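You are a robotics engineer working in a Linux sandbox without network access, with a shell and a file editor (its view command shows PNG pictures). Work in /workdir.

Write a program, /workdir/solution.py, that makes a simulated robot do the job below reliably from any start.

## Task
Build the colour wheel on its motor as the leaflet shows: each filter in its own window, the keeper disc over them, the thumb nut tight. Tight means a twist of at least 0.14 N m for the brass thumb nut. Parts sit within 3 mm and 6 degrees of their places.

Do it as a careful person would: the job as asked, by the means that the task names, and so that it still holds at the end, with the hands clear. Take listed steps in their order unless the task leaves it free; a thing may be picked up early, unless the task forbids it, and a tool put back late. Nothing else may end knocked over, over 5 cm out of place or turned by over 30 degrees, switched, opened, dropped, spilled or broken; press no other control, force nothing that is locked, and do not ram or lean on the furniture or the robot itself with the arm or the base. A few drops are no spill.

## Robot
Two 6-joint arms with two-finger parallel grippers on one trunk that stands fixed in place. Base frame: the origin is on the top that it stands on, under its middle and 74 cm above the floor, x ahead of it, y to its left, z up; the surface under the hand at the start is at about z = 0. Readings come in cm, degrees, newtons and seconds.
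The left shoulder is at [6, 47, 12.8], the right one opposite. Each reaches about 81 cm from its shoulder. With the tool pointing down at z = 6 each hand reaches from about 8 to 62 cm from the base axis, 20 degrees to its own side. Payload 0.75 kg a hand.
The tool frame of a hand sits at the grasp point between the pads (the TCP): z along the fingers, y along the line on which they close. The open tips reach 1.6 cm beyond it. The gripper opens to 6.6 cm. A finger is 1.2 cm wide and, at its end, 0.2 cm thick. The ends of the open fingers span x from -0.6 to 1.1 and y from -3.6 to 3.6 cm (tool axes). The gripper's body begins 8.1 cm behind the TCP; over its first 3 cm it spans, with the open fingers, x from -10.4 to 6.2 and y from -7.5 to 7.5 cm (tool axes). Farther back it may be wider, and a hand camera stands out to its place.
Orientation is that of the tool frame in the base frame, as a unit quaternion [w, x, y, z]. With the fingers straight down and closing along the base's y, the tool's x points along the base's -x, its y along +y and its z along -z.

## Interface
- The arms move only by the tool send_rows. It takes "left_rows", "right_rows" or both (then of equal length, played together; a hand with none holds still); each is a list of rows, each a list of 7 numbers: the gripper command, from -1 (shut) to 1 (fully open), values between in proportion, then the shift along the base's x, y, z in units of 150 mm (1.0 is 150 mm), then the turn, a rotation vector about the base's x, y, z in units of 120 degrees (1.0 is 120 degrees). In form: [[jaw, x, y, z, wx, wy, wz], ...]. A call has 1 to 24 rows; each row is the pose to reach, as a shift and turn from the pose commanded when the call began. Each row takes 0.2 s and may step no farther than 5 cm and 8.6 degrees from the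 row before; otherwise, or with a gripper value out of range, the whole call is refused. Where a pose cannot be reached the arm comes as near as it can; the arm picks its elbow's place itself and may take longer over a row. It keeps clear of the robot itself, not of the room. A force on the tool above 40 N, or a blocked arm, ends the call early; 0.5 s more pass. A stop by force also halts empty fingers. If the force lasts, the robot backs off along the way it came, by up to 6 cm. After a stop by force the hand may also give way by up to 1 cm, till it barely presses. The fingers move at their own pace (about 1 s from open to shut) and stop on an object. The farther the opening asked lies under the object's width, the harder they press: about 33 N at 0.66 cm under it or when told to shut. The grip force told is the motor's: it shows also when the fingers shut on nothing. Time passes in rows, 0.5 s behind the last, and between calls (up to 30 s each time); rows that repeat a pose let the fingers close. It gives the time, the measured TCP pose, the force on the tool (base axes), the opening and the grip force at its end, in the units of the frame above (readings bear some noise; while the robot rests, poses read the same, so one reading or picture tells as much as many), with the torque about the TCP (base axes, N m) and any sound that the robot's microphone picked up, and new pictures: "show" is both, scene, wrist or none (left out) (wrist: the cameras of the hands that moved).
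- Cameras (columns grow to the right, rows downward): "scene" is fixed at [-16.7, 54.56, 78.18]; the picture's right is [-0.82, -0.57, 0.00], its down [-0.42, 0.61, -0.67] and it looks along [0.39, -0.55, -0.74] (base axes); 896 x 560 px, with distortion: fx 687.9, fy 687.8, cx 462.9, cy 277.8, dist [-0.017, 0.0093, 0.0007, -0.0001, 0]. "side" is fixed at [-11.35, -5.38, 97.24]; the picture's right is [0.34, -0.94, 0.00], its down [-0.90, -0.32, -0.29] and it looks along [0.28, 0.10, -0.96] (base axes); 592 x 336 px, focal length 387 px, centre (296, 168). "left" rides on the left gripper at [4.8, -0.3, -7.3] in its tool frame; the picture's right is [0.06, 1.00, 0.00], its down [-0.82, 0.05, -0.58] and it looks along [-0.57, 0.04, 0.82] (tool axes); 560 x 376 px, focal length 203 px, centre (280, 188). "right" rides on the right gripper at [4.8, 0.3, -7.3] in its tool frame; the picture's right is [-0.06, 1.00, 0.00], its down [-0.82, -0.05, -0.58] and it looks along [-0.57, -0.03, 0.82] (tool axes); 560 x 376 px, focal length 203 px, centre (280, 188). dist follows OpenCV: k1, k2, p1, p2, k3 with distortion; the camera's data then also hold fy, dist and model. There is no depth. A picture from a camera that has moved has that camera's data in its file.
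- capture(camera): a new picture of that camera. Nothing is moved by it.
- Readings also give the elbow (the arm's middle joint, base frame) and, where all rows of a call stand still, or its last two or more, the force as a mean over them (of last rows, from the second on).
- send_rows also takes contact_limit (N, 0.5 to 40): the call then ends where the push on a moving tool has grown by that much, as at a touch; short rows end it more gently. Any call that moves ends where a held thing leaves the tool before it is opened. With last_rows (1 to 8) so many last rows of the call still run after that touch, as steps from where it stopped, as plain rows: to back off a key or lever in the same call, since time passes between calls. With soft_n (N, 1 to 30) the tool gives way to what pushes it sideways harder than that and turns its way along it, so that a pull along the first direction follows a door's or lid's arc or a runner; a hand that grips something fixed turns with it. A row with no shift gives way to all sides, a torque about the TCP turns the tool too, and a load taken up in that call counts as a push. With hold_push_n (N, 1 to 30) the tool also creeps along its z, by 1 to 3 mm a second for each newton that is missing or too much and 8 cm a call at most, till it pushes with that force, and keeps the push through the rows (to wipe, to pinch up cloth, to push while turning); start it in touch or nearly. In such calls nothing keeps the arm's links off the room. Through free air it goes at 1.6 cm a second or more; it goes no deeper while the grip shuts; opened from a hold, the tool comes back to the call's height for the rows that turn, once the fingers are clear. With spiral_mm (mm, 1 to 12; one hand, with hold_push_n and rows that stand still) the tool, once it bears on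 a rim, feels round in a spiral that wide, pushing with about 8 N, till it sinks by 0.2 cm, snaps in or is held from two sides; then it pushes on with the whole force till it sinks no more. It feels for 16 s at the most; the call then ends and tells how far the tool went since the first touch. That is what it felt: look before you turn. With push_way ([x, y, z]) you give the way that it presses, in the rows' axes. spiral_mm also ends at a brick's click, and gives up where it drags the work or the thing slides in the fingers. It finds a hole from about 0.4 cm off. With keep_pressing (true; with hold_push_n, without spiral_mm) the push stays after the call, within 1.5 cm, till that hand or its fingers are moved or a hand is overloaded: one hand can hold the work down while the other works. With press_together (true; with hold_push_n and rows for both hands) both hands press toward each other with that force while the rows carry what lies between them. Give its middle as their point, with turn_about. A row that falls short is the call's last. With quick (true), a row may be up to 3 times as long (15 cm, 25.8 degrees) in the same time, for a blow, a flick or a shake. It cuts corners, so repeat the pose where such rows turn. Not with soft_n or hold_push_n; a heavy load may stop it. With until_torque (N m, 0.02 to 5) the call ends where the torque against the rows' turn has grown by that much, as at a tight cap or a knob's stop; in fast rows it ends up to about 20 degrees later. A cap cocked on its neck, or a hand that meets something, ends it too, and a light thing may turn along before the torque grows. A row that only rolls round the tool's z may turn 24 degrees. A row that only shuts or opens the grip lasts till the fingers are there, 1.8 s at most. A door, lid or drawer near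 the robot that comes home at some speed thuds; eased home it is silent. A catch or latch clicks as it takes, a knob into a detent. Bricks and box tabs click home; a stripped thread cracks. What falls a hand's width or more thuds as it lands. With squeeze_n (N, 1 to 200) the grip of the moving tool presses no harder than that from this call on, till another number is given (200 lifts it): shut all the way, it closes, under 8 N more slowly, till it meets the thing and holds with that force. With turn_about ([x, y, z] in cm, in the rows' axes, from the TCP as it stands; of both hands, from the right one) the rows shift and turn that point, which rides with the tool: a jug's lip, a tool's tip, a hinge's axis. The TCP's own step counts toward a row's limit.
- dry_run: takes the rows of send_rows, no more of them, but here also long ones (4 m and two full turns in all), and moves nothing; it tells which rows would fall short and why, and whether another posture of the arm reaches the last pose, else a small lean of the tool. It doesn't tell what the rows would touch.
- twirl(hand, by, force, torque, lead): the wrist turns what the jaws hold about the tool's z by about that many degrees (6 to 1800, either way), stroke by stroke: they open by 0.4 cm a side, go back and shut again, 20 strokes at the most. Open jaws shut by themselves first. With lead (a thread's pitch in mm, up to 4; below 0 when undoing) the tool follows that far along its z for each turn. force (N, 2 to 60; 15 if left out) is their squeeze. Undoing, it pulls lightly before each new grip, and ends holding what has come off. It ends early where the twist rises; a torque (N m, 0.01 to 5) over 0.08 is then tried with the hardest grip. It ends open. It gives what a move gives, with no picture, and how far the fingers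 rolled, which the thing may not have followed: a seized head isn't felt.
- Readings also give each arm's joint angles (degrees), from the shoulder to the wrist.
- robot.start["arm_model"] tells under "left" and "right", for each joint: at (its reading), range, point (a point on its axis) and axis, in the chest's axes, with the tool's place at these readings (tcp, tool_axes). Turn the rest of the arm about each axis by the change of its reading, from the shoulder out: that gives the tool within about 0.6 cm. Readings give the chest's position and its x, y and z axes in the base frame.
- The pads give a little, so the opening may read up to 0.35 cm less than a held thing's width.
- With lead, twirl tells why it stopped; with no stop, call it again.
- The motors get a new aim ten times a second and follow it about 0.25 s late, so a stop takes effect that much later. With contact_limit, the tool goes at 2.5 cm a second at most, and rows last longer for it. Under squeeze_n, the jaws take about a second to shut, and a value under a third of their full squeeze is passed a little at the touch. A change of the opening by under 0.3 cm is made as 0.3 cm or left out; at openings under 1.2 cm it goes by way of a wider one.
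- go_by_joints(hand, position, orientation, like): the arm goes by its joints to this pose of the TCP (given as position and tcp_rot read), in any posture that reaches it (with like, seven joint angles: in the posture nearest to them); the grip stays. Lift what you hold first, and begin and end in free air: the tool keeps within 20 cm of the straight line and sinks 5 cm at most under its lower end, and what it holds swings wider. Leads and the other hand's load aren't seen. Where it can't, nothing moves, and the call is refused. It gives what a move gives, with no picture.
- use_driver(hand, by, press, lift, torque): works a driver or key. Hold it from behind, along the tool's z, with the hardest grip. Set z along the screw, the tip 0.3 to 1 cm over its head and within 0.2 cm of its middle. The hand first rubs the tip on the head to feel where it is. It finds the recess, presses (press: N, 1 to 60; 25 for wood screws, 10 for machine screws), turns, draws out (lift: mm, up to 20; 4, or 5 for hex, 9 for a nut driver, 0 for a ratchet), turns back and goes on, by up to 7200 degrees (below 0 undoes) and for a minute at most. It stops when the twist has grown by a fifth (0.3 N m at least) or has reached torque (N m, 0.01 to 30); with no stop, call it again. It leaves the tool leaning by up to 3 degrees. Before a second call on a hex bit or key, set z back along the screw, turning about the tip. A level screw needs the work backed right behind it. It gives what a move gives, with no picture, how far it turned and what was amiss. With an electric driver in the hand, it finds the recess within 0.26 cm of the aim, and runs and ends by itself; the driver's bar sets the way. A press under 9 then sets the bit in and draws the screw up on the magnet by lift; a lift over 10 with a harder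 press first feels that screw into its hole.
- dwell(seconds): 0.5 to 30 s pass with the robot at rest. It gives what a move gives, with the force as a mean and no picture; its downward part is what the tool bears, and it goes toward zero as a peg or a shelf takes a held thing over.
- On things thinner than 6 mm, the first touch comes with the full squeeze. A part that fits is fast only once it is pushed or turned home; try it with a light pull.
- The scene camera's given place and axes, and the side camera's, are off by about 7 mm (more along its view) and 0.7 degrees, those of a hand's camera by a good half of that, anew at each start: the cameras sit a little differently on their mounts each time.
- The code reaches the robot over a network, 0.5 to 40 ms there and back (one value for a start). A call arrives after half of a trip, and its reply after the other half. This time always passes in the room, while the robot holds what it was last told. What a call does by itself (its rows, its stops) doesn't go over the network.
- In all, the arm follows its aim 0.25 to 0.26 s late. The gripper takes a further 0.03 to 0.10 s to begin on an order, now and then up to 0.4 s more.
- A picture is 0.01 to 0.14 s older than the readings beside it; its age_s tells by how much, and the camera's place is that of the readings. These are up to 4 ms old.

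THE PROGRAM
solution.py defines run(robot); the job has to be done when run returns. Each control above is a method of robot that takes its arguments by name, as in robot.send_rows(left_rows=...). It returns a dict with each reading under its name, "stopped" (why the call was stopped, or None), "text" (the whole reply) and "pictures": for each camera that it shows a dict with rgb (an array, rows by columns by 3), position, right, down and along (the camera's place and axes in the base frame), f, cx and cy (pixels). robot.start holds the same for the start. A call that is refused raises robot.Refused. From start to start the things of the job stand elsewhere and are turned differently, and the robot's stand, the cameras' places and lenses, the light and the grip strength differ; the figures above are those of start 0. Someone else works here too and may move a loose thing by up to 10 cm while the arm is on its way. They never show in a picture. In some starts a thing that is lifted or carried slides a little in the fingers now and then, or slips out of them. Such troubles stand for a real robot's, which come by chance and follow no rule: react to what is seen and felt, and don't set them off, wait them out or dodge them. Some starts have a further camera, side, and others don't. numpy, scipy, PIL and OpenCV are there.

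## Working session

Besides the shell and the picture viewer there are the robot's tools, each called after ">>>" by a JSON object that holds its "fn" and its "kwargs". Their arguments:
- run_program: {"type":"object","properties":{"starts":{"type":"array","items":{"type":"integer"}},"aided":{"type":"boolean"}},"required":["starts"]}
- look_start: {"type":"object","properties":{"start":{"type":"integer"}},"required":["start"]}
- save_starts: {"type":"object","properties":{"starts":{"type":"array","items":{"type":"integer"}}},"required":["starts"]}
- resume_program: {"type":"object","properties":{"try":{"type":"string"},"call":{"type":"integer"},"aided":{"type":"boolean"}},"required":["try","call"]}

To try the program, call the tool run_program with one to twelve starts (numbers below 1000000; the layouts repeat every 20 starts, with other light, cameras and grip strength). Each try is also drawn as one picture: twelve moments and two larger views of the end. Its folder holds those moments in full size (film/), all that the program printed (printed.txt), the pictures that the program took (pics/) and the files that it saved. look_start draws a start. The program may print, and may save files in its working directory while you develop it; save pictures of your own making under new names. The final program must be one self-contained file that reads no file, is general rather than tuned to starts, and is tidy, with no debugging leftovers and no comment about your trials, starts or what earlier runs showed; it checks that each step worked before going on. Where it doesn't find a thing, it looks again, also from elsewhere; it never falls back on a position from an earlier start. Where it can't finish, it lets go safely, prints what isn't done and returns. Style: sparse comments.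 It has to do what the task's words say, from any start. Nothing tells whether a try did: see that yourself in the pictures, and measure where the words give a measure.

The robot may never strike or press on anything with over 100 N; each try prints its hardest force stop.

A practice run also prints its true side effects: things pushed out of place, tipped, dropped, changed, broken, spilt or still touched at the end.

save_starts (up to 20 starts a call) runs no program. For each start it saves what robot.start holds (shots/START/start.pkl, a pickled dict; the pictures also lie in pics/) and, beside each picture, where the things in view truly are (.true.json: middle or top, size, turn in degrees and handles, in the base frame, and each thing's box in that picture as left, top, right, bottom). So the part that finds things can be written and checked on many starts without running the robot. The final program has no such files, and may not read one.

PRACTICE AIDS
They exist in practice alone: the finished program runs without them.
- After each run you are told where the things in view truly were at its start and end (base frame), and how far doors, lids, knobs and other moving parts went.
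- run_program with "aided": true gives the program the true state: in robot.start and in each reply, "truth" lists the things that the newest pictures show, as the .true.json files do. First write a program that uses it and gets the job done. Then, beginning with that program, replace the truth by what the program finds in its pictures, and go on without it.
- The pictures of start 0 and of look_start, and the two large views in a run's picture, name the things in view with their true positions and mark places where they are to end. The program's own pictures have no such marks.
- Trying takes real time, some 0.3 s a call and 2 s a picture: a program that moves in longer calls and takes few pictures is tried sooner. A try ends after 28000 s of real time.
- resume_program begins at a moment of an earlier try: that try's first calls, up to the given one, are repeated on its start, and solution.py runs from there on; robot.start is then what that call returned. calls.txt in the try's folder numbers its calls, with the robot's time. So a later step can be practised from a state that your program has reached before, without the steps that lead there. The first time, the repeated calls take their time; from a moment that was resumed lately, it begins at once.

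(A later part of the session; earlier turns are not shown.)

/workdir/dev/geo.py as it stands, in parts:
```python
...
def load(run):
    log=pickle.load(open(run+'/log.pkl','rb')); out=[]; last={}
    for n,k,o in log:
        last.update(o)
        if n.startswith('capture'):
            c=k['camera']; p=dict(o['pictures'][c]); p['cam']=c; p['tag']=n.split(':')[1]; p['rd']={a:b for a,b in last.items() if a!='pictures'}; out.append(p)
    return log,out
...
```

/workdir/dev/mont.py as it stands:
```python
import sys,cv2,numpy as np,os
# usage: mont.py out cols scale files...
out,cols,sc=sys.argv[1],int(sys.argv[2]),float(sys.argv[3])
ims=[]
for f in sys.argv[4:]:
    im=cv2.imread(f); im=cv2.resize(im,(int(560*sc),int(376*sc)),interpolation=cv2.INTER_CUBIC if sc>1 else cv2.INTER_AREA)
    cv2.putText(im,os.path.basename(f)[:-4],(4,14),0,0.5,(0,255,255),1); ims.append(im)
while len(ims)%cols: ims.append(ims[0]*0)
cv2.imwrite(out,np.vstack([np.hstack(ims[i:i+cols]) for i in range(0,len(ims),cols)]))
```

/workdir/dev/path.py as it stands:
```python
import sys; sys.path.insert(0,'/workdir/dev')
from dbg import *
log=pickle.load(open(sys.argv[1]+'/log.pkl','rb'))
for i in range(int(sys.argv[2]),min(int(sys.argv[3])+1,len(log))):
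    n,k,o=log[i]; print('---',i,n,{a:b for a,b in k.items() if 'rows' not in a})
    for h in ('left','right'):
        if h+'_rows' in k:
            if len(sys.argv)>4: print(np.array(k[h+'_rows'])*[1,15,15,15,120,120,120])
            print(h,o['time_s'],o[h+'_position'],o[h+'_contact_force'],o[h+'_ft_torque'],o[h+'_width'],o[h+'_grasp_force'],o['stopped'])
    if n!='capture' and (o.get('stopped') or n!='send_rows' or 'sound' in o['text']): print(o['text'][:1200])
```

>>> {"fn": "run_program", "kwargs": {"starts": [0,1,2,3,4,7], "aided": true}}

```text
start 0: the program ran to its end; ended at 219 s after 114 calls; force stops 0; side effects: none; picture: runs/022_start0/film.png
truly, at the start (base frame, cm): filter wheel middle [18.6, 29.0, 1.0], turned 142.0 degrees; red filter middle [39.6, -5.9, 0.9], turned -25.0 degrees; green filter middle [24.0, -9.0, 0.9], turned -131.0 degrees; blue filter middle [38.3, 8.9, 0.9], turned -57.0 degrees; yellow filter middle [28.3, -26.6, 0.9], turned -161.0 degrees; purple filter middle [10.7, -9.9, 0.9], turned 168.0 degrees; orange filter middle [37.3, 1.9, 0.9], turned -56.0 degrees; teal filter middle [28.7, -16.5, 0.9], turned 21.0 degrees; pink filter middle [15.7, -18.7, 0.9], turned 103.0 degrees; keeper disc middle [37.2, 26.3, 0.7], turned -12.0 degrees; brass thumb nut middle [36.1, -24.3, 0.8], turned 69.0 degrees; motor plate middle [21.0, 5.0, 4.7], turned -90.0 degrees; colour wheel leaflet middle [55.8, -3.8, 13.3], turned -88.0 degrees
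truly, at the end (base frame, cm): filter wheel middle [20.9, 4.9, 6.0], turned -90.0 degrees; red filter middle [39.6, -5.9, 0.9], turned -25.0 degrees; green filter middle [24.0, -9.0, 0.9], turned -131.0 degrees; blue filter middle [38.3, 8.9, 0.9], turned -57.0 degrees; yellow filter middle [28.3, -26.6, 0.9], turned -161.0 degrees; purple filter middle [10.7, -9.9, 0.9], turned 168.0 degrees; orange filter middle [37.3, 1.9, 0.9], turned -56.0 degrees; teal filter middle [28.7, -16.5, 0.9], turned 21.0 degrees; pink filter middle [15.7, -18.7, 0.9], turned 103.0 degrees; keeper disc middle [37.2, 26.3, 0.7], turned -12.0 degrees; brass thumb nut middle [36.1, -24.3, 0.8], turned 69.0 degrees; motor plate middle [21.0, 5.0, 4.7], turned -90.0 degrees
wheel: the wheel is not in the hand as expected
   at 80 tcp [21.07  6.6  13.36] part [20.9, 4.9, 10.9] tilt 2
   search wheel 85
   LOST the wheel is not to be seen

start 1: the program ran to its end; ended at 826 s after 498 calls; force stops 0; side effects: none; picture: runs/022_start1/film.png
truly, at the start (base frame, cm): filter wheel middle [22.5, 18.1, 1.0], turned -71.0 degrees; red filter middle [43.1, 0.5, 0.9], turned -5.0 degrees; green filter middle [37.3, -22.6, 0.9], turned 149.0 degrees; blue filter middle [45.4, -13.2, 0.9], turned 54.0 degrees; yellow filter middle [48.6, -7.1, 0.9], turned -103.0 degrees; purple filter middle [30.4, -23.9, 0.9], turned -11.0 degrees; orange filter middle [15.5, -19.7, 0.9], turned 91.0 degrees; teal filter middle [25.6, -32.9, 0.9], turned -178.0 degrees; pink filter middle [6.4, -23.9, 0.9], turned -180.0 degrees; keeper disc middle [40.8, 20.6, 0.7], turned 27.0 degrees; brass thumb nut middle [27.0, -17.7, 0.8], turned -133.0 degrees; motor plate middle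 [31.0, -5.0, 4.7], turned -90.0 degrees; colour wheel leaflet middle [66.7, -10.1, 13.3], turned -80.0 degrees
truly, at the end (base frame, cm): filter wheel middle [31.0, -5.0, 5.6], turned -90.0 degrees; red filter middle [26.7, -8.5, 5.6], turned -19.0 degrees; green filter middle [30.0, -10.4, 5.6], turned 172.0 degrees; blue filter middle [33.8, -9.8, 5.6], turned 73.0 degrees; yellow filter middle [36.2, -6.9, 5.6], turned -77.0 degrees; purple filter middle [36.2, -3.0, 5.6], turned 30.0 degrees; orange filter middle [33.8, -0.1, 5.6], turned 139.0 degrees; teal filter middle [30.0, 0.5, 5.6], turned -157.0 degrees; pink filter middle [26.7, -1.4, 5.6], turned 160.0 degrees; keeper disc middle [31.0, -5.0, 7.3], turned 3.0 degrees; brass thumb nut middle [31.0, -5.0, 8.7], turned -83.0 degrees; motor plate middle [31.0, -5.0, 4.7], turned -90.0 degrees
blue: the blue does not sit in its place
   at 132 tcp [ 34.08 -10.16  10.27] part [33.5, -10.0, 5.3] tilt 4
   search blue 137
   LOST the blue is not to be seen
green: the green does not sit in its place
   at 186 tcp [ 30.42 -10.68  10.34] part [29.8, -10.4, 5.2] tilt 6
   search green 191
   LOST the green is not to be seen
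   STOP 484 send_rows stopped in row 12 (right hand): the torque grew by the amount asked; the commanded pose is now the measured one
DONE

start 2: the program ran to its end; ended at 568 s after 407 calls; force stops 0; side effects: none; picture: runs/022_start2/film.png
truly, at the start (base frame, cm): filter wheel middle [29.1, 28.2, 1.0], turned -38.0 degrees; red filter middle [3.6, -28.0, 0.9], turned 25.0 degrees; green filter middle [1.6, -19.2, 0.9], turned 120.0 degrees; blue filter middle [47.1, -33.9, 0.9], turned 71.0 degrees; yellow filter middle [36.9, -17.1, 0.9], turned -85.0 degrees; purple filter middle [29.4, -12.5, 0.9], turned 111.0 degrees; orange filter middle [30.7, -26.0, 0.9], turned 17.0 degrees; teal filter middle [44.2, -18.5, 0.9], turned -65.0 degrees; pink filter middle [19.1, -15.1, 0.9], turned -177.0 degrees; keeper disc middle [42.6, 9.2, 0.7], turned 36.0 degrees; brass thumb nut middle [22.2, -22.5, 0.8], turned -69.0 degrees; motor plate middle [26.0, 0.0, 4.7], turned -90.0 degrees; colour wheel leaflet middle [62.9, -9.9, 13.3], turned -94.0 degrees
truly, at the end (base frame, cm): filter wheel middle [26.0, 0.0, 5.6], turned -91.0 degrees; red filter middle [21.7, -3.5, 5.6], turned -5.0 degrees; green filter middle [25.0, -5.5, 5.6], turned 74.0 degrees; blue filter middle [28.7, -4.8, 5.6], turned 35.0 degrees; yellow filter middle [31.2, -2.0, 5.6], turned -70.0 degrees; purple filter middle [31.2, 1.9, 5.6], turned -179.0 degrees; orange filter middle [28.8, 4.8, 5.6], turned 1.0 degrees; teal filter middle [25.0, 5.5, 6.1], turned -55.0 degrees; pink filter middle [21.8, 3.7, 5.6], turned -176.0 degrees; keeper disc middle [26.0, 0.0, 7.5], turned -4.0 degrees; brass thumb nut middle [22.2, -22.5, 0.8], turned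 -69.0 degrees; motor plate middle [26.0, 0.0, 4.7], turned -90.0 degrees
green: the green does not sit in its place
   at 157 tcp [25.44 -3.21  9.82] part [24.9, -5.5, 5.2] tilt 6
   search green 162
   LOST the green is not to be seen
keeper: the keeper does not sit in its place
   at 372 tcp [26.7   1.98 12.02] part [26.0, 0.0, 7.5] tilt 4
   search keeper 377
   LOST the keeper is not to be seen

start 3: the program ran to its end; ended at 911 s after 566 calls; force stops 0; side effects: none; picture: runs/022_start3/film.png
truly, at the start (base frame, cm): filter wheel middle [3.0, 28.3, 1.0], turned -81.0 degrees; red filter middle [16.4, -26.7, 0.9], turned -36.0 degrees; green filter middle [25.6, -12.4, 0.9], turned 171.0 degrees; blue filter middle [31.5, -10.8, 0.9], turned 160.0 degrees; yellow filter middle [27.4, -23.1, 0.9], turned 24.0 degrees; purple filter middle [12.0, -18.1, 0.9], turned -27.0 degrees; orange filter middle [21.5, -20.1, 0.9], turned 124.0 degrees; teal filter middle [29.1, 10.3, 0.9], turned 157.0 degrees; pink filter middle [39.6, -32.3, 0.9], turned -130.0 degrees; keeper disc middle [25.2, 22.1, 0.7], turned 98.0 degrees; brass thumb nut middle [16.1, -32.3, 0.8], turned 119.0 degrees
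truly, at the end (base frame, cm): filter wheel middle [16.0, 0.0, 5.6], turned -93.0 degrees; red filter middle [11.5, -3.3, 5.6], turned -84.0 degrees; green filter middle [14.7, -5.4, 5.6], turned 156.0 degrees; blue filter middle [18.5, -5.0, 5.6], turned -178.0 degrees; yellow filter middle [21.1, -2.2, 5.6], turned 48.0 degrees; purple filter middle [21.3, 1.6, 5.6], turned -17.0 degrees; orange filter middle [19.0, 4.7, 5.6], turned -169.0 degrees; teal filter middle [15.3, 5.5, 5.6], turned -153.0 degrees; pink filter middle [11.9, 3.8, 5.6], turned -40.0 degrees; keeper disc middle [16.0, 0.0, 7.3], turned 80.0 degrees; brass thumb nut middle [16.0, 0.0, 8.7], turned 146.0 degrees
green: the green does not sit in its place
   at 147 tcp [15.49 -5.06 10.16] part [14.8, -5.5, 5.2] tilt 7
   search green 152
   LOST the green is not to be seen
red: the red does not sit in its place
   at 200 tcp [12.33 -3.2  10.05] part [11.6, -3.5, 5.1] tilt 8
   search red 205
   LOST the red is not to be seen
purple: the purple does not sit in its place
   at 333 tcp [21.71  2.01 10.07] part [21.3, 1.6, 5.6] tilt 0
   search purple 338
   LOST the purple is not to be seen
   STOP 552 send_rows stopped in row 9 (right hand): the torque grew by the amount asked; the commanded pose is now the measured one
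DONE

start 4: the program ran to its end; ended at 930 s after 582 calls; force stops 0; side effects: none; picture: runs/022_start4/film.png
truly, at the start (base frame, cm): filter wheel middle [23.3, 26.3, 1.0], turned -82.0 degrees; red filter middle [42.9, -13.1, 0.9], turned 91.0 degrees; green filter middle [20.8, -21.9, 0.9], turned -135.0 degrees; blue filter middle [26.5, -9.4, 0.9], turned 9.0 degrees; yellow filter middle [3.6, -11.3, 0.9], turned -176.0 degrees; purple filter middle [31.5, -10.1, 0.9], turned 0.0 degrees; orange filter middle [30.9, -24.6, 0.9], turned -68.0 degrees; teal filter middle [4.6, -27.3, 0.9], turned 158.0 degrees; pink filter middle [28.2, -16.9, 0.9], turned 127.0 degrees; keeper disc middle [39.7, 12.6, 0.7], turned 133.0 degrees; brass thumb nut middle [47.1, -18.0, 0.8], turned 17.0 degrees; motor plate middle [21.0, 5.0, 4.7], turned -90.0 degrees; colour wheel leaflet middle [58.2, 9.0, 13.3], turned -90.0 degrees
truly, at the end (base frame, cm): filter wheel middle [21.0, 5.0, 5.6], turned -87.0 degrees; red filter middle [16.9, 1.2, 5.6], turned 115.0 degrees; green filter middle [20.3, -0.5, 5.6], turned -118.0 degrees; blue filter middle [24.0, 0.3, 5.6], turned 46.0 degrees; yellow filter middle [26.3, 3.3, 5.6], turned -141.0 degrees; purple filter middle [26.2, 7.2, 5.6], turned 39.0 degrees; orange filter middle [23.5, 10.0, 5.6], turned -83.0 degrees; teal filter middle [19.7, 10.4, 5.6], turned 53.0 degrees; pink filter middle [16.6, 8.3, 5.6], turned 147.0 degrees; keeper disc middle [21.0, 5.0, 7.3], turned 132.0 degrees; brass thumb nut middle [21.0, 5.0, 8.7], turned -22.0 degrees; motor plate middle [21.0, 5.0, 4.7], turned -90.0 degrees
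blue: the blue does not sit in its place
   at 142 tcp [23.28 -0.2   9.91] part [23.5, 0.0, 5.3] tilt 5
   search blue 147
   LOST the blue is not to be seen
red: the red does not sit in its place
   at 235 tcp [16.26  1.16  9.79] part [16.8, 1.3, 5.2] tilt 7
   search red 240
   LOST the red is not to be seen
   STOP 535 send_rows stopped in row 16 (left hand): the torque grew by the amount asked; the commanded pose is now the measured one
nut: the nut does not sit in its place
   at 548 tcp [20.67  4.38 13.85] part [21.0, 5.0, 8.7] tilt 0
   search nut 553
   LOST the nut is not to be seen

start 7: the program ran to its end; ended at 828 s after 524 calls; force stops 0; side effects: none; picture: runs/022_start7/film.png
truly, at the start (base frame, cm): filter wheel middle [13.8, 28.0, 1.0], turned -63.0 degrees; red filter middle [21.3, -20.2, 0.9], turned -7.0 degrees; green filter middle [10.1, -24.7, 0.9], turned 97.0 degrees; blue filter middle [29.8, -20.2, 0.9], turned -46.0 degrees; yellow filter middle [43.4, 1.9, 0.9], turned 69.0 degrees; purple filter middle [35.1, -32.9, 0.9], turned -175.0 degrees; orange filter middle [23.2, -14.8, 0.9], turned 158.0 degrees; teal filter middle [41.4, -13.1, 0.9], turned 19.0 degrees; pink filter middle [39.1, -6.9, 0.9], turned -73.0 degrees; keeper disc middle [39.6, 24.9, 0.7], turned -141.0 degrees; brass thumb nut middle [24.2, -36.2, 0.8], turned 38.0 degrees; motor plate middle [26.0, 0.0, 4.7], turned -90.0 degrees; colour wheel leaflet middle [58.7, -4.5, 13.3], turned -92.0 degrees
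truly, at the end (base frame, cm): filter wheel middle [26.0, 0.0, 5.6], turned -87.0 degrees; red filter middle [21.9, -3.8, 5.6], turned 8.0 degrees; green filter middle [25.4, -5.5, 5.6], turned 81.0 degrees; blue filter middle [29.0, -4.6, 5.6], turned -27.0 degrees; yellow filter middle [31.3, -1.6, 5.6], turned 92.0 degrees; purple filter middle [31.1, 2.3, 5.6], turned -66.0 degrees; orange filter middle [28.4, 5.0, 5.6], turned -125.0 degrees; teal filter middle [24.7, 5.4, 5.6], turned 9.0 degrees; pink filter middle [21.5, 3.3, 5.6], turned -60.0 degrees; keeper disc middle [26.0, 0.1, 7.3], turned -178.0 degrees; brass thumb nut middle [26.0, 0.0, 8.7], turned 93.0 degrees; motor plate middle [26.0, 0.0, 4.7], turned -90.0 degrees
blue: the blue does not sit in its place
   at 134 tcp [26.54 -4.29  9.73] part [28.9, -4.8, 5.1] tilt 7
   search blue 139
   LOST the blue is not to be seen
green: the green does not sit in its place
   at 186 tcp [22.56 -5.23  9.72] part [25.0, -5.5, 5.1] tilt 8
   search green 191
   LOST the green is not to be seen
   STOP 510 send_rows stopped in row 19 (right hand): the torque grew by the amount asked; the commanded pose is now the measured one
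DONE
```

```bash
cd /workdir; cat > dev/tw.py <<'E'
import sys; sys.path.insert(0,'/workdir/dev')
from dbg import *
log=pickle.load(open(sys.argv[1]+'/log.pkl','rb')); nm=sys.argv[2]; last=None
for i,(n,k,o) in enumerate(log):
    for t in o.get('truth',[]):
        if nm in t['name']:
            v=(t['centre'],t.get('tilt'),t['yaw'])
            if v!=last: print(i,v)
            last=v
E
python dev/tw.py runs/022_start7 'filter wheel' | tr '\n' ';'; echo; grep -E "check|pressed|sight wheel" runs/022_start7/notes.txt | cut -c1-170 | head -70
```

```text
0 ([13.8, 28.0, 1.0], 0, -63.0);75 ([13.8, 28.1, 1.0], 0, -63.0);76 ([13.8, 28.1, 3.4], 0, -63.0);78 ([26.1, 0.1, 11.6], 0, -90.0);80 ([26.0, 0.0, 10.7], 0, -90.0);81 ([25.9, 0.0, 10.6], 0, -90.0);82 ([25.9, 0.0, 9.8], 0, -90.0);84 ([26.0, 0.0, 7.1], 0, -90.0);85 ([26.1, -0.1, 6.8], 1, -90.0);86 ([26.0, 0.0, 6.7], 1, -90.0);87 ([26.0, 0.0, 6.3], 0, -90.0);88 ([26.0, 0.0, 5.6], 0, -90.0);107 ([26.0, 0.0, 5.7], 4, -89.0);108 ([26.0, 0.0, 5.7], 4, -90.0);110 ([26.0, 0.0, 5.6], 0, -90.0);129 ([26.0, 0.0, 5.6], 1, -89.0);130 ([26.0, 0.0, 5.8], 6, -89.0);132 ([26.0, 0.0, 5.8], 7, -89.0);181 ([26.0, 0.0, 5.8], 7, -90.0);182 ([26.0, -0.1, 5.8], 8, -90.0);185 ([26.0, 0.0, 5.8], 8, -90.0);238 ([26.0, -0.1, 5.8], 8, -90.0);239 ([26.0, -0.1, 5.8], 8, -89.0);241 ([26.0, -0.1, 5.8], 8, -88.0);256 ([26.0, 0.0, 5.6], 0, -89.0);262 ([26.0, 0.0, 5.6], 0, -88.0);263 ([26.0, 0.0, 5.7], 4, -88.0);265 ([26.0, 0.0, 5.6], 2, -87.0);266 ([26.0, 0.0, 5.6], 0, -87.0);280 ([26.0, 0.0, 5.6], 1, -84.0);281 ([26.0, 0.0, 5.6], 2, -84.0);283 ([26.0, 0.0, 5.6], 1, -87.0);284 ([26.0, 0.0, 5.6], 0, -87.0);310 ([26.0, 0.0, 5.6], 2, -88.0);311 ([26.0, 0.0, 5.7], 6, -88.0);312 ([26.0, 0.0, 5.7], 5, -88.0);313 ([26.0, 0.1, 5.8], 6, -88.0);314 ([26.0, 0.0, 5.6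], 0, -89.0);337 ([26.0, 0.0, 5.6], 0, -88.0);338 ([26.0, 0.0, 5.6], 2, -87.0);339 ([26.0, 0.0, 5.6], 2, -86.0);340 ([26.0, 0.0, 5.6], 0, -87.0);
[88] pressed: miss=[-0.   -0.    0.01]
[92] check wheel: share 0.78 n 129 at [23.42  0.18  4.64] yaw 1.2 tilt 0.3 off=[-0.02  0.    0.04] TRUE [23.44  0.17  4.6 ] 1
[105] sight wheel: share 0.85 n 89 at [23.4   0.21  4.6 ] yaw 1.3 tilt 0.1  TRUE [23.44  0.17  4.6 ] 1
[108] pressed: miss=[0.06 0.08 0.22]
[112] check yellow: share 0.96 n 54 at [28.65 -1.63  4.79] yaw 1.3 tilt 1.2 off=[-0.05 -0.04  0.01] TRUE [28.77 -1.64  4.7 ] 180
[124] sight wheel: share 0.83 n 86 at [23.36  0.07  4.55] yaw 1.2 tilt 0.1  TRUE [23.44  0.17  4.6 ] 1
[130] pressed: miss=[ 0.09  0.08 -0.32]
[134] check blue: share 0.96 n 54 at [26.27 -4.61  4.44] yaw 1.1 tilt 7.1 off=[ 0.01  0.1  -0.34] TRUE [26.41 -4.58  4.  ] 62
[179] sight wheel: share 0.49 n 43 at [23.43 -0.01  4.64] yaw 1.5 tilt 0.1  TRUE [23.44  0.17  3.6 ] 2
[182] pressed: miss=[-0.04 -0.01 -0.26]
[186] check green: share 1.00 n 56 at [22.49 -5.36  4.29] yaw 1.3 tilt 7.0 off=[-0.01  0.1  -0.49] TRUE [22.52 -5.34  3.9 ] 169
[233] sight wheel: share 0.20 n 21 at [23.4   0.15  4.62] yaw 0.6 tilt 0.1  TRUE [23.44  0.17  3.8 ] 1
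[239] pressed: miss=[ 0.04 -0.06 -0.12]
[243] check red: share 0.96 n 54 at [19.17 -3.71  4.55] yaw 1.2 tilt 3.2 off=[ 0.02 -0.09 -0.23] TRUE [19.3  -3.59  4.  ] 96
[255] sight wheel: share 0.41 n 33 at [23.41 -0.11  4.61] yaw 0.4 tilt 0.1  TRUE [23.44  0.07  3.5 ] 3
[263] pressed: miss=[-0.1  -0.19 -0.19]
[267] check pink: share 0.90 n 71 at [18.85  3.3   4.93] yaw 1.2 tilt 0.4 off=[-0.14 -0.28  0.15] TRUE [18.88  3.4   4.7 ] 31
[278] sight wheel: share 0.78 n 45 at [23.42  0.05  4.65] yaw 4.4 tilt 0.1  TRUE [23.44  0.17  4.6 ] 4
[281] pressed: miss=[-0.16 -0.02 -0.13]
[285] check teal: share 0.79 n 53 at [22.09  5.54  4.77] yaw 4.5 tilt 2.3 off=[ 0.06  0.07 -0.01] TRUE [22.05  5.55  4.7 ] 99
[297] sight wheel: share 0.73 n 60 at [23.44  0.07  4.61] yaw 4.0 tilt 0.2  TRUE [23.44  0.17  4.6 ] 4
[311] pressed: miss=[ 0.04  0.02 -0.21]
[315] check orange: share 0.88 n 60 at [25.94  5.05  4.81] yaw 3.9 tilt 2.1 off=[ 0.05 -0.05  0.03] TRUE [25.96  5.11  4.7 ] -36
[328] sight wheel: share 0.56 n 43 at [23.43  0.03  4.59] yaw 5.1 tilt 0.2  TRUE [23.44  0.17  4.6 ] 2
[338] pressed: miss=[ 0.02  0.04 -0.12]
[342] check purple: share 0.96 n 54 at [28.42  2.45  4.78] yaw 5.1 tilt 2.6 off=[-0.08  0.04  0.  ] TRUE [28.5   2.45  4.7 ] 25
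[357] sight wheel: share 0.74 n 20 at [23.4   0.15  4.6 ] yaw 4.5 tilt 0.0  TRUE [23.44  0.17  4.6 ] 4
[360] pressed: miss=[-0.02  0.02  0.06]
[364] check keeper: share 0.79 n 62 at [23.42  0.18  6.67] yaw 4.5 tilt 0.1 off=[0.02 0.03 0.07] TRUE [23.44  0.17  6.6 ] -87
[523] check nut: share 0.62 n 52 at [23.41  0.18  7.91] yaw 4.5 tilt 1.8 off=[ 0.03  0.09 -0.09] TRUE [23.44  0.17  8.  ] -176
```

View /workdir/runs/022_start7/film.png

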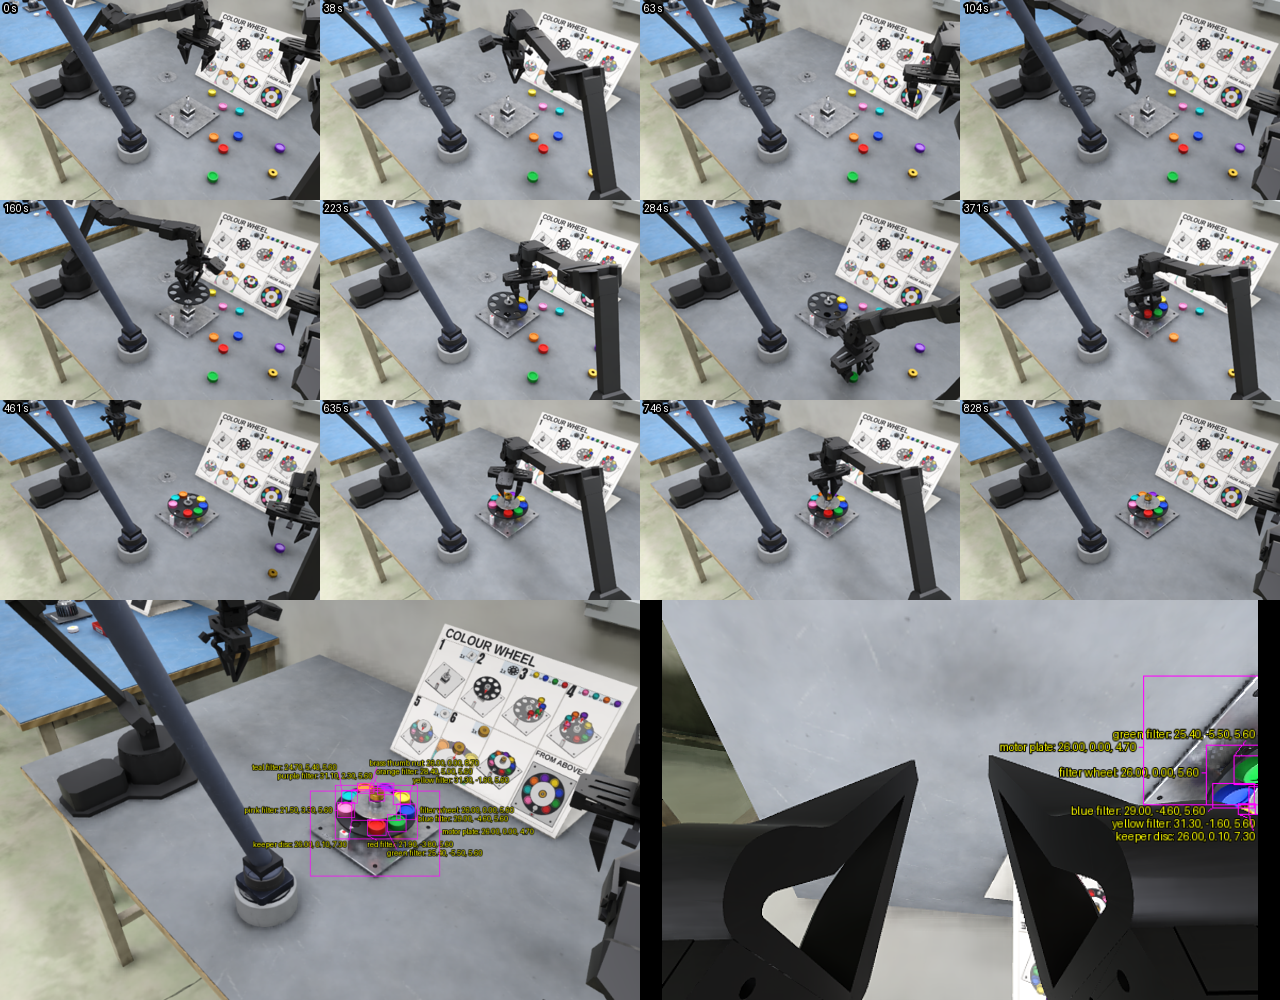

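```bash
cd /workdir; tail -n 12 runs/022_start0/notes.txt | cut -c1-220; python dev/tw.py runs/022_start0 'filter wheel' | tr '\n' ';'; echo; echo; python dev/tw.py runs/022_start2 'teal' | tr '\n' ';'; echo; python dev/tw.py runs/022_start2 'filter wheel' | tr '\n' ';'; echo; grep -n -A14 "plan teal" runs/022_start2/notes.txt | cut -c1-200; grep "check purple" runs/022_start3/notes.txt;  grep "check nut" runs/022_start*/notes.txt; grep cinch runs/022_start*/notes.txt; ls runs/022_start0/*held* runs/022_start3/*check_purple* runs/022_start4/*check_nut* runs/022_start2/*check_teal*
```

```text
[69] seek keeper: scores=[0.62 0.35 0.22] at=[37.5 27.7] yaw=0.0 TRUE [37.43 27.71  0.  ] 77
[69] seek nut: scores=[0.56 0.26 0.26] at=[ 35.7 -23. ] yaw=0.0 TRUE [ 35.65 -22.87   0.  ] 158
[69] plan wheel: cost=0.09 yaw=232.5 lean=0.0 arm=left target=[20.94  6.63  4.6 ]
[71] locate wheel: share 0.91 n 199 at [18.89 30.69  0.04] yaw -129.1 tilt 0.3 score=0.57 TRUE [18.86 30.66  0.  ] -129
[73] locate wheel: share 0.87 n 159 at [18.85 30.68  0.05] yaw -129.1 tilt 0.2 score=0.5 TRUE [18.86 30.66  0.  ] -129
[74] grasp: miss=[ 0.02  0.14  0.07  0.4  -0.05  0.24]
[77] held wheel: share 0.84 n 137 at [18.78 30.82  2.32] yaw -128.9 tilt 0.6 change=[ 0.07  0.07  0.03 -0.16  0.17 -0.21] width=3.16 TRUE [18.76 30.76  2.2 ] -129
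[80] held wheel: share 0.27 n 43 at [20.76  6.79 10.7 ] yaw 0.9 tilt 3.9 change=[ 0.1   0.14 -0.05 -2.57 -2.24 -1.62] width=3.16 TRUE [20.84  6.53  9.7 ] 1
[87] seek wheel: scores=[0.14 0.11 0.12] at=[23.17 -5.6 ] yaw=96.0 TRUE [20.84  6.53  2.8 ] -1
[89] seek wheel: scores=[0.1  0.14 0.1 ] at=[34.17  7.3 ] yaw=-26.0 TRUE [20.84  6.53  2.8 ] -1
[101] seek wheel: scores=[0.09 0.11 0.11] at=[ 23.9 -13.5] yaw=112.0 TRUE [20.84  6.53  2.8 ] -1
[114] seek wheel: scores=[0.11 0.1  0.08] at=[ 31.2 -20. ] yaw=-176.0 TRUE [20.84  6.53  2.8 ] -1
0 ([18.6, 29.0, 1.0], 0, 142.0);75 ([18.5, 29.1, 1.0], 0, 142.0);76 ([18.5, 29.1, 3.3], 1, 142.0);78 ([20.6, 8.1, 12.2], 2, -107.0);79 ([20.9, 4.9, 10.9], 2, -88.0);84 ([20.9, 4.9, 6.0], 12, -90.0);

0 ([44.2, -18.5, 0.9], 0, -65.0);244 ([44.1, -18.5, 0.9], 0, -65.0);245 ([44.3, -18.5, 3.3], 0, -65.0);247 ([25.0, 5.6, 8.6], 1, -64.0);249 ([24.9, 5.6, 6.8], 1, -64.0);250 ([24.8, 5.3, 6.7], 1, -64.0);251 ([25.0, 5.6, 6.9], 0, -64.0);252 ([24.9, 5.5, 6.8], 0, -64.0);254 ([24.9, 5.2, 5.9], 2, -64.0);255 ([24.9, 5.1, 5.9], 1, -64.0);256 ([24.8, 5.0, 5.9], 1, -64.0);257 ([24.9, 5.4, 6.0], 33, -57.0);275 ([24.8, 5.4, 6.0], 33, -56.0);280 ([24.8, 5.4, 5.7], 39, -54.0);281 ([24.8, 5.4, 5.8], 39, -55.0);282 ([25.1, 5.4, 5.9], 35, -57.0);283 ([25.0, 5.4, 6.0], 32, -58.0);303 ([25.1, 5.5, 6.0], 36, -57.0);304 ([25.0, 5.4, 6.0], 32, -58.0);313 ([25.1, 5.5, 6.0], 36, -57.0);314 ([25.0, 5.4, 6.0], 32, -58.0);318 ([25.1, 5.5, 5.9], 36, -57.0);319 ([25.1, 5.4, 6.0], 32, -58.0);327 ([25.0, 5.4, 6.0], 32, -58.0);328 ([25.1, 5.5, 5.9], 36, -57.0);329 ([25.0, 5.4, 6.0], 32, -58.0);335 ([25.1, 5.4, 6.0], 32, -58.0);336 ([25.1, 5.5, 6.0], 32, -59.0);343 ([25.1, 5.4, 6.1], 34, -57.0);344 ([25.0, 5.4, 6.0], 35, -56.0);346 ([25.0, 5.4, 6.0], 31, -58.0);368 ([25.0,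 5.5, 5.9], 33, -58.0);369 ([25.0, 5.5, 5.9], 33, -57.0);370 ([25.0, 5.5, 6.1], 36, -55.0);
0 ([29.1, 28.2, 1.0], 0, -38.0);76 ([29.1, 28.2, 3.4], 0, -39.0);78 ([26.0, 0.0, 11.2], 0, -90.0);80 ([25.9, -0.1, 10.7], 0, -90.0);81 ([25.8, 0.0, 10.7], 0, -90.0);83 ([25.9, -0.1, 10.7], 1, -90.0);84 ([26.0, -0.1, 10.8], 0, -90.0);85 ([25.9, -0.1, 10.8], 1, -90.0);87 ([25.9, 0.0, 9.7], 1, -90.0);89 ([26.0, 0.1, 7.0], 0, -90.0);90 ([26.0, -0.1, 7.0], 0, -90.0);91 ([26.1, 0.0, 6.9], 0, -90.0);93 ([26.0, 0.0, 6.9], 0, -90.0);94 ([25.9, 0.0, 6.4], 0, -90.0);95 ([26.0, 0.0, 5.6], 0, -90.0);113 ([26.0, 0.0, 5.6], 1, -92.0);114 ([26.0, 0.0, 5.7], 4, -92.0);115 ([26.0, 0.0, 5.7], 3, -92.0);116 ([26.0, 0.0, 5.6], 0, -92.0);133 ([26.0, 0.0, 5.6], 1, -92.0);134 ([26.0, 0.0, 5.7], 5, -93.0);153 ([26.0, 0.0, 5.8], 7, -93.0);156 ([26.0, 0.0, 5.8], 6, -92.0);212 ([26.0, 0.0, 5.8], 7, -91.0);214 ([26.0, 0.0, 5.8], 7, -89.0);228 ([26.0, 0.0, 5.6], 0, -89.0);231 ([26.0, 0.1, 5.8], 8, -89.0);232 ([25.9, 0.1, 5.9], 11, -91.0);234 ([26.0, 0.0, 5.6], 0, -90.0);254 ([26.0, 0.1, 5.7], 6, -90.0);255 ([26.0, 0.1, 5.8], 7, -90.0);257 ([26.0, 0.0, 5.6], 0, -89.0);280 ([26.0, 0.0, 5.7], 6, -88.0);282 ([26.0, 0.0, 5.7], 3, -91.0);283 ([26.0, 0.0, 5.6], 0, -91.0);303 ([26.0, 0.0, 5.7], 4, -91.0);304 ([26.0, 0.0, 5.6], 0, -91.0);313 ([26.0, 0.0, 5.7], 5, -91.0);314 ([26.0, 0.0, 5.6], 0, -91.0);318 ([26.0, 0.0, 5.7], 5, -91.0);319 ([26.0, 0.0, 5.6], 0, -91.0);328 ([26.0, 0.0, 5.7], 4, -91.0);329 ([26.0, 0.0, 5.6], 0, -91.0);335 ([26.0, 0.0, 5.6], 1, -92.0);336 ([26.0, 0.0, 5.6], 0, -92.0);343 ([26.0, 0.0, 5.7], 4, -91.0);344 ([26.0, 0.0, 5.7], 4, -90.0);346 ([26.0, 0.0, 5.6], 0, -91.0);368 ([26.0, 0.0, 5.6], 1, -91.0);369 ([26.0, 0.0, 5.6], 2, -91.0);370 ([26.0, 0.0, 5.6], 0, -91.0);
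109:[236] plan teal: cost=2.52 yaw=60.0 lean=6.0 arm=right target=[25.97  7.66  4.78]
110-[239] locate teal: share 0.88 n 70 at [ 44.36 -16.95   0.01] yaw 0.0 tilt 1.0 score=0.95 TRUE [ 44.31 -16.85   0.  ] 23
111-[241] locate teal: share 0.85 n 69 at [ 44.39 -16.96  -0.  ] yaw 0.0 tilt 0.6 score=0.95 TRUE [ 44.31 -16.85   0.  ] 23
112-[243] grasp: miss=[ 0.04  0.05  0.09  0.2  -0.27 -0.18]
113-[246] held teal: share 0.80 n 61 at [ 44.59 -16.79   2.27] yaw 0.1 tilt 1.8 change=[-0.1  -0.03  0.14 -0.51 -1.77  0.04] width=3.04 TRUE [ 44.41 -16.85   2.4 ] 23
114-[248] held teal: share 0.70 n 57 at [25.73  7.81  7.72] yaw 1.0 tilt 0.5 change=[ 0.1   0.05 -0.13  0.5   1.   -0.04] width=3.04 TRUE [25.77  7.77  7.7 ] 24
115-[248] sight wheel: share 0.82 n 59 at [26.57  2.08  4.65] yaw -0.9 tilt 0.1  TRUE [26.62  2.14  4.6 ] -2
116-[253] above: miss=[0.01 0.11 0.55] turn=[ 0.52  0.02 -0.05]
117-[254] below: miss=[-0.05 -0.22 -0.39]
118-[255] pressed: miss=[-0.07 -0.32  0.17]
119-[259] check teal: share 0.67 n 46 at [25.65  7.34  4.81] yaw -0.9 tilt 3.5 off=[-0.03 -0.27  0.03] TRUE [25.66  7.57  4.1 ] 31
120-[259] plan orange: cost=2.68 yaw=37.5 lean=6.0 arm=right target=[29.44  6.89  4.78]
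121-[262] locate orange: share 0.91 n 74 at [ 30.71 -24.05   0.02] yaw 0.0 tilt 0.8 score=0.95 TRUE [ 30.61 -23.98   0.  ] 105
122-[264] locate orange: share 0.94 n 76 at [ 30.69 -24.1   -0.03] yaw 0.0 tilt 0.5 score=0.95 TRUE [ 30.61 -23.98   0.  ] 105
123-[266] grasp: miss=[-0.04  0.04  0.11  0.21 -0.25  0.09]
[333] check purple: share 0.95 n 53 at [21.68  1.92  4.84] yaw 1.8 tilt 0.7 off=[ 0.08 -0.4   0.06] TRUE [21.71  1.98  4.7 ] 74
runs/022_start1/notes.txt:[496] check nut: share 0.89 n 74 at [31.56 -5.44  8.29] yaw 0.8 tilt 2.2 off=[0.07 0.03 0.29] TRUE [31.48 -5.42  8.  ] 7
runs/022_start3/notes.txt:[565] check nut: share 0.73 n 61 at [16.4   0.3   8.12] yaw 1.3 tilt 1.2 off=[-0.04  0.07  0.12] TRUE [16.42  0.33  8.  ] -123
runs/022_start4/notes.txt:[548] check nut: share 0.69 n 56 at [20.41  4.83  8.65] yaw 2.5 tilt 7.5 off=[-0.11  0.04  0.65] TRUE [20.61  4.74  8.  ] 68
runs/022_start7/notes.txt:[523] check nut: share 0.62 n 52 at [23.41  0.18  7.91] yaw 4.5 tilt 1.8 off=[ 0.03  0.09 -0.09] TRUE [23.44  0.17  8.  ] -176
runs/022_start1/notes.txt:[492] cinch: torques=[0.15 0.16 0.18 0.17 0.23 0.26] friction=0.03 squeeze=19.0
runs/022_start3/notes.txt:[561] cinch: torques=[0.15 0.15 0.18 0.22 0.24 0.19 0.26] friction=0.05 squeeze=19.0
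runs/022_start4/notes.txt:[544] cinch: torques=[0.18 0.19 0.2  0.17 0.19 0.24 0.29] friction=0.03 squeeze=19.0
runs/022_start7/notes.txt:[519] cinch: torques=[0.15 0.19 0.18 0.21 0.2  0.26 0.27] friction=0.04 squeeze=19.0
runs/022_start0/f077_25_held_wheel.jpg
runs/022_start0/f080_26_held_wheel.jpg
runs/022_start2/f259_64_check_teal.jpg
runs/022_start3/f333_76_check_purple.jpg
runs/022_start4/f548_106_check_nut.jpg
```

```bash
cd /workdir; python dev/mont.py /tmp/a.png 2 1.4 runs/022_start0/f077_25_held_wheel.jpg runs/022_start0/f080_26_held_wheel.jpg runs/022_start2/f259_64_check_teal.jpg runs/022_start4/f548_106_check_nut.jpg; python dev/path.py runs/022_start0 74 84 | cut -c1-200
```

```text
--- 74 send_rows {}
left 157.7 [18.34, 28.56, 2.64] [1.7, -0.2, 4.2] [0.13, 0.17, 0.08] 4.6 0.1 None
--- 75 send_rows {'squeeze_n': 200}
left 159.1 [18.3, 28.6, 2.54] [-0.5, -1.3, 11.0] [0.26, 0.19, 0.0] 3.16 33.3 None
--- 76 send_rows {}
left 160.6 [18.26, 28.62, 4.84] [-0.3, -1.0, -6.4] [-0.19, -0.15, -0.02] 3.16 33.2 None
--- 77 capture {'camera': 'left'}
--- 78 send_rows {}
left 165.2 [20.65, 7.71, 14.33] [-2.4, 8.9, -2.9] [-0.14, -0.07, 0.0] 3.16 32.9 None
--- 79 send_rows {}
left 166.7 [20.92, 4.51, 13.07] [0.0, 2.5, 0.3] [0.06, 0.07, 0.01] 3.16 32.8 None
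--- 80 capture {'camera': 'left'}
--- 81 dwell {'seconds': 1}
time_s: 168.2
left_position: [20.92, 4.51, 13.04]
left_tcp_rot: [0.013, -0.011, 1.0, -0.008]
left_contact_force: [-1.4, 2.8, 0.2]
left_mean force: [-0.79, 2.14, 0.93]
left_ft_torque: [0.02, 0.08, 0.0]
left_width: 3.16
left_grasp_force: 33.0
left_joint angles: [71.2, 18.7, 0.0, 83.4, -1.1, 76.6, 72.7]
left_elbow: [10.91, 32.6, 39.31]
right_position: [25.85, -40.29, 20.23]
right_tcp_rot: [0.022, -0.13, 0.991, 0.008]
right_contact_force: [-1.0, 0.1, 0.8]
right_mean force: [0.04, 0.22, -0.23]
right_ft_torque: [-0.02, 0.01, 0.02]
right_width: 6.59
right_grasp_force: 0.0
right_joint angles: [18.2, -30.1, 0.0, 123.1, 0.5, 84.5, 3.2]
right_elbow: [-3.41, -50.11, 41.69]
chest position: [-0.0, 0.01, 12.81]
chest axes: [[1.0, 0.0, 0.0], [0.0, 1.0, 0.0], [0.0, 0.0, 1.0]]
--- 82 capture {'camera': 'scene'}
--- 83 capture {'camera': 'left'}
--- 84 send_rows {}
left 169.6 [20.95, 4.49, 13.03] [0.2, 1.2, 2.0] [0.19, 0.17, 0.04] 6.59 0.0 None
```

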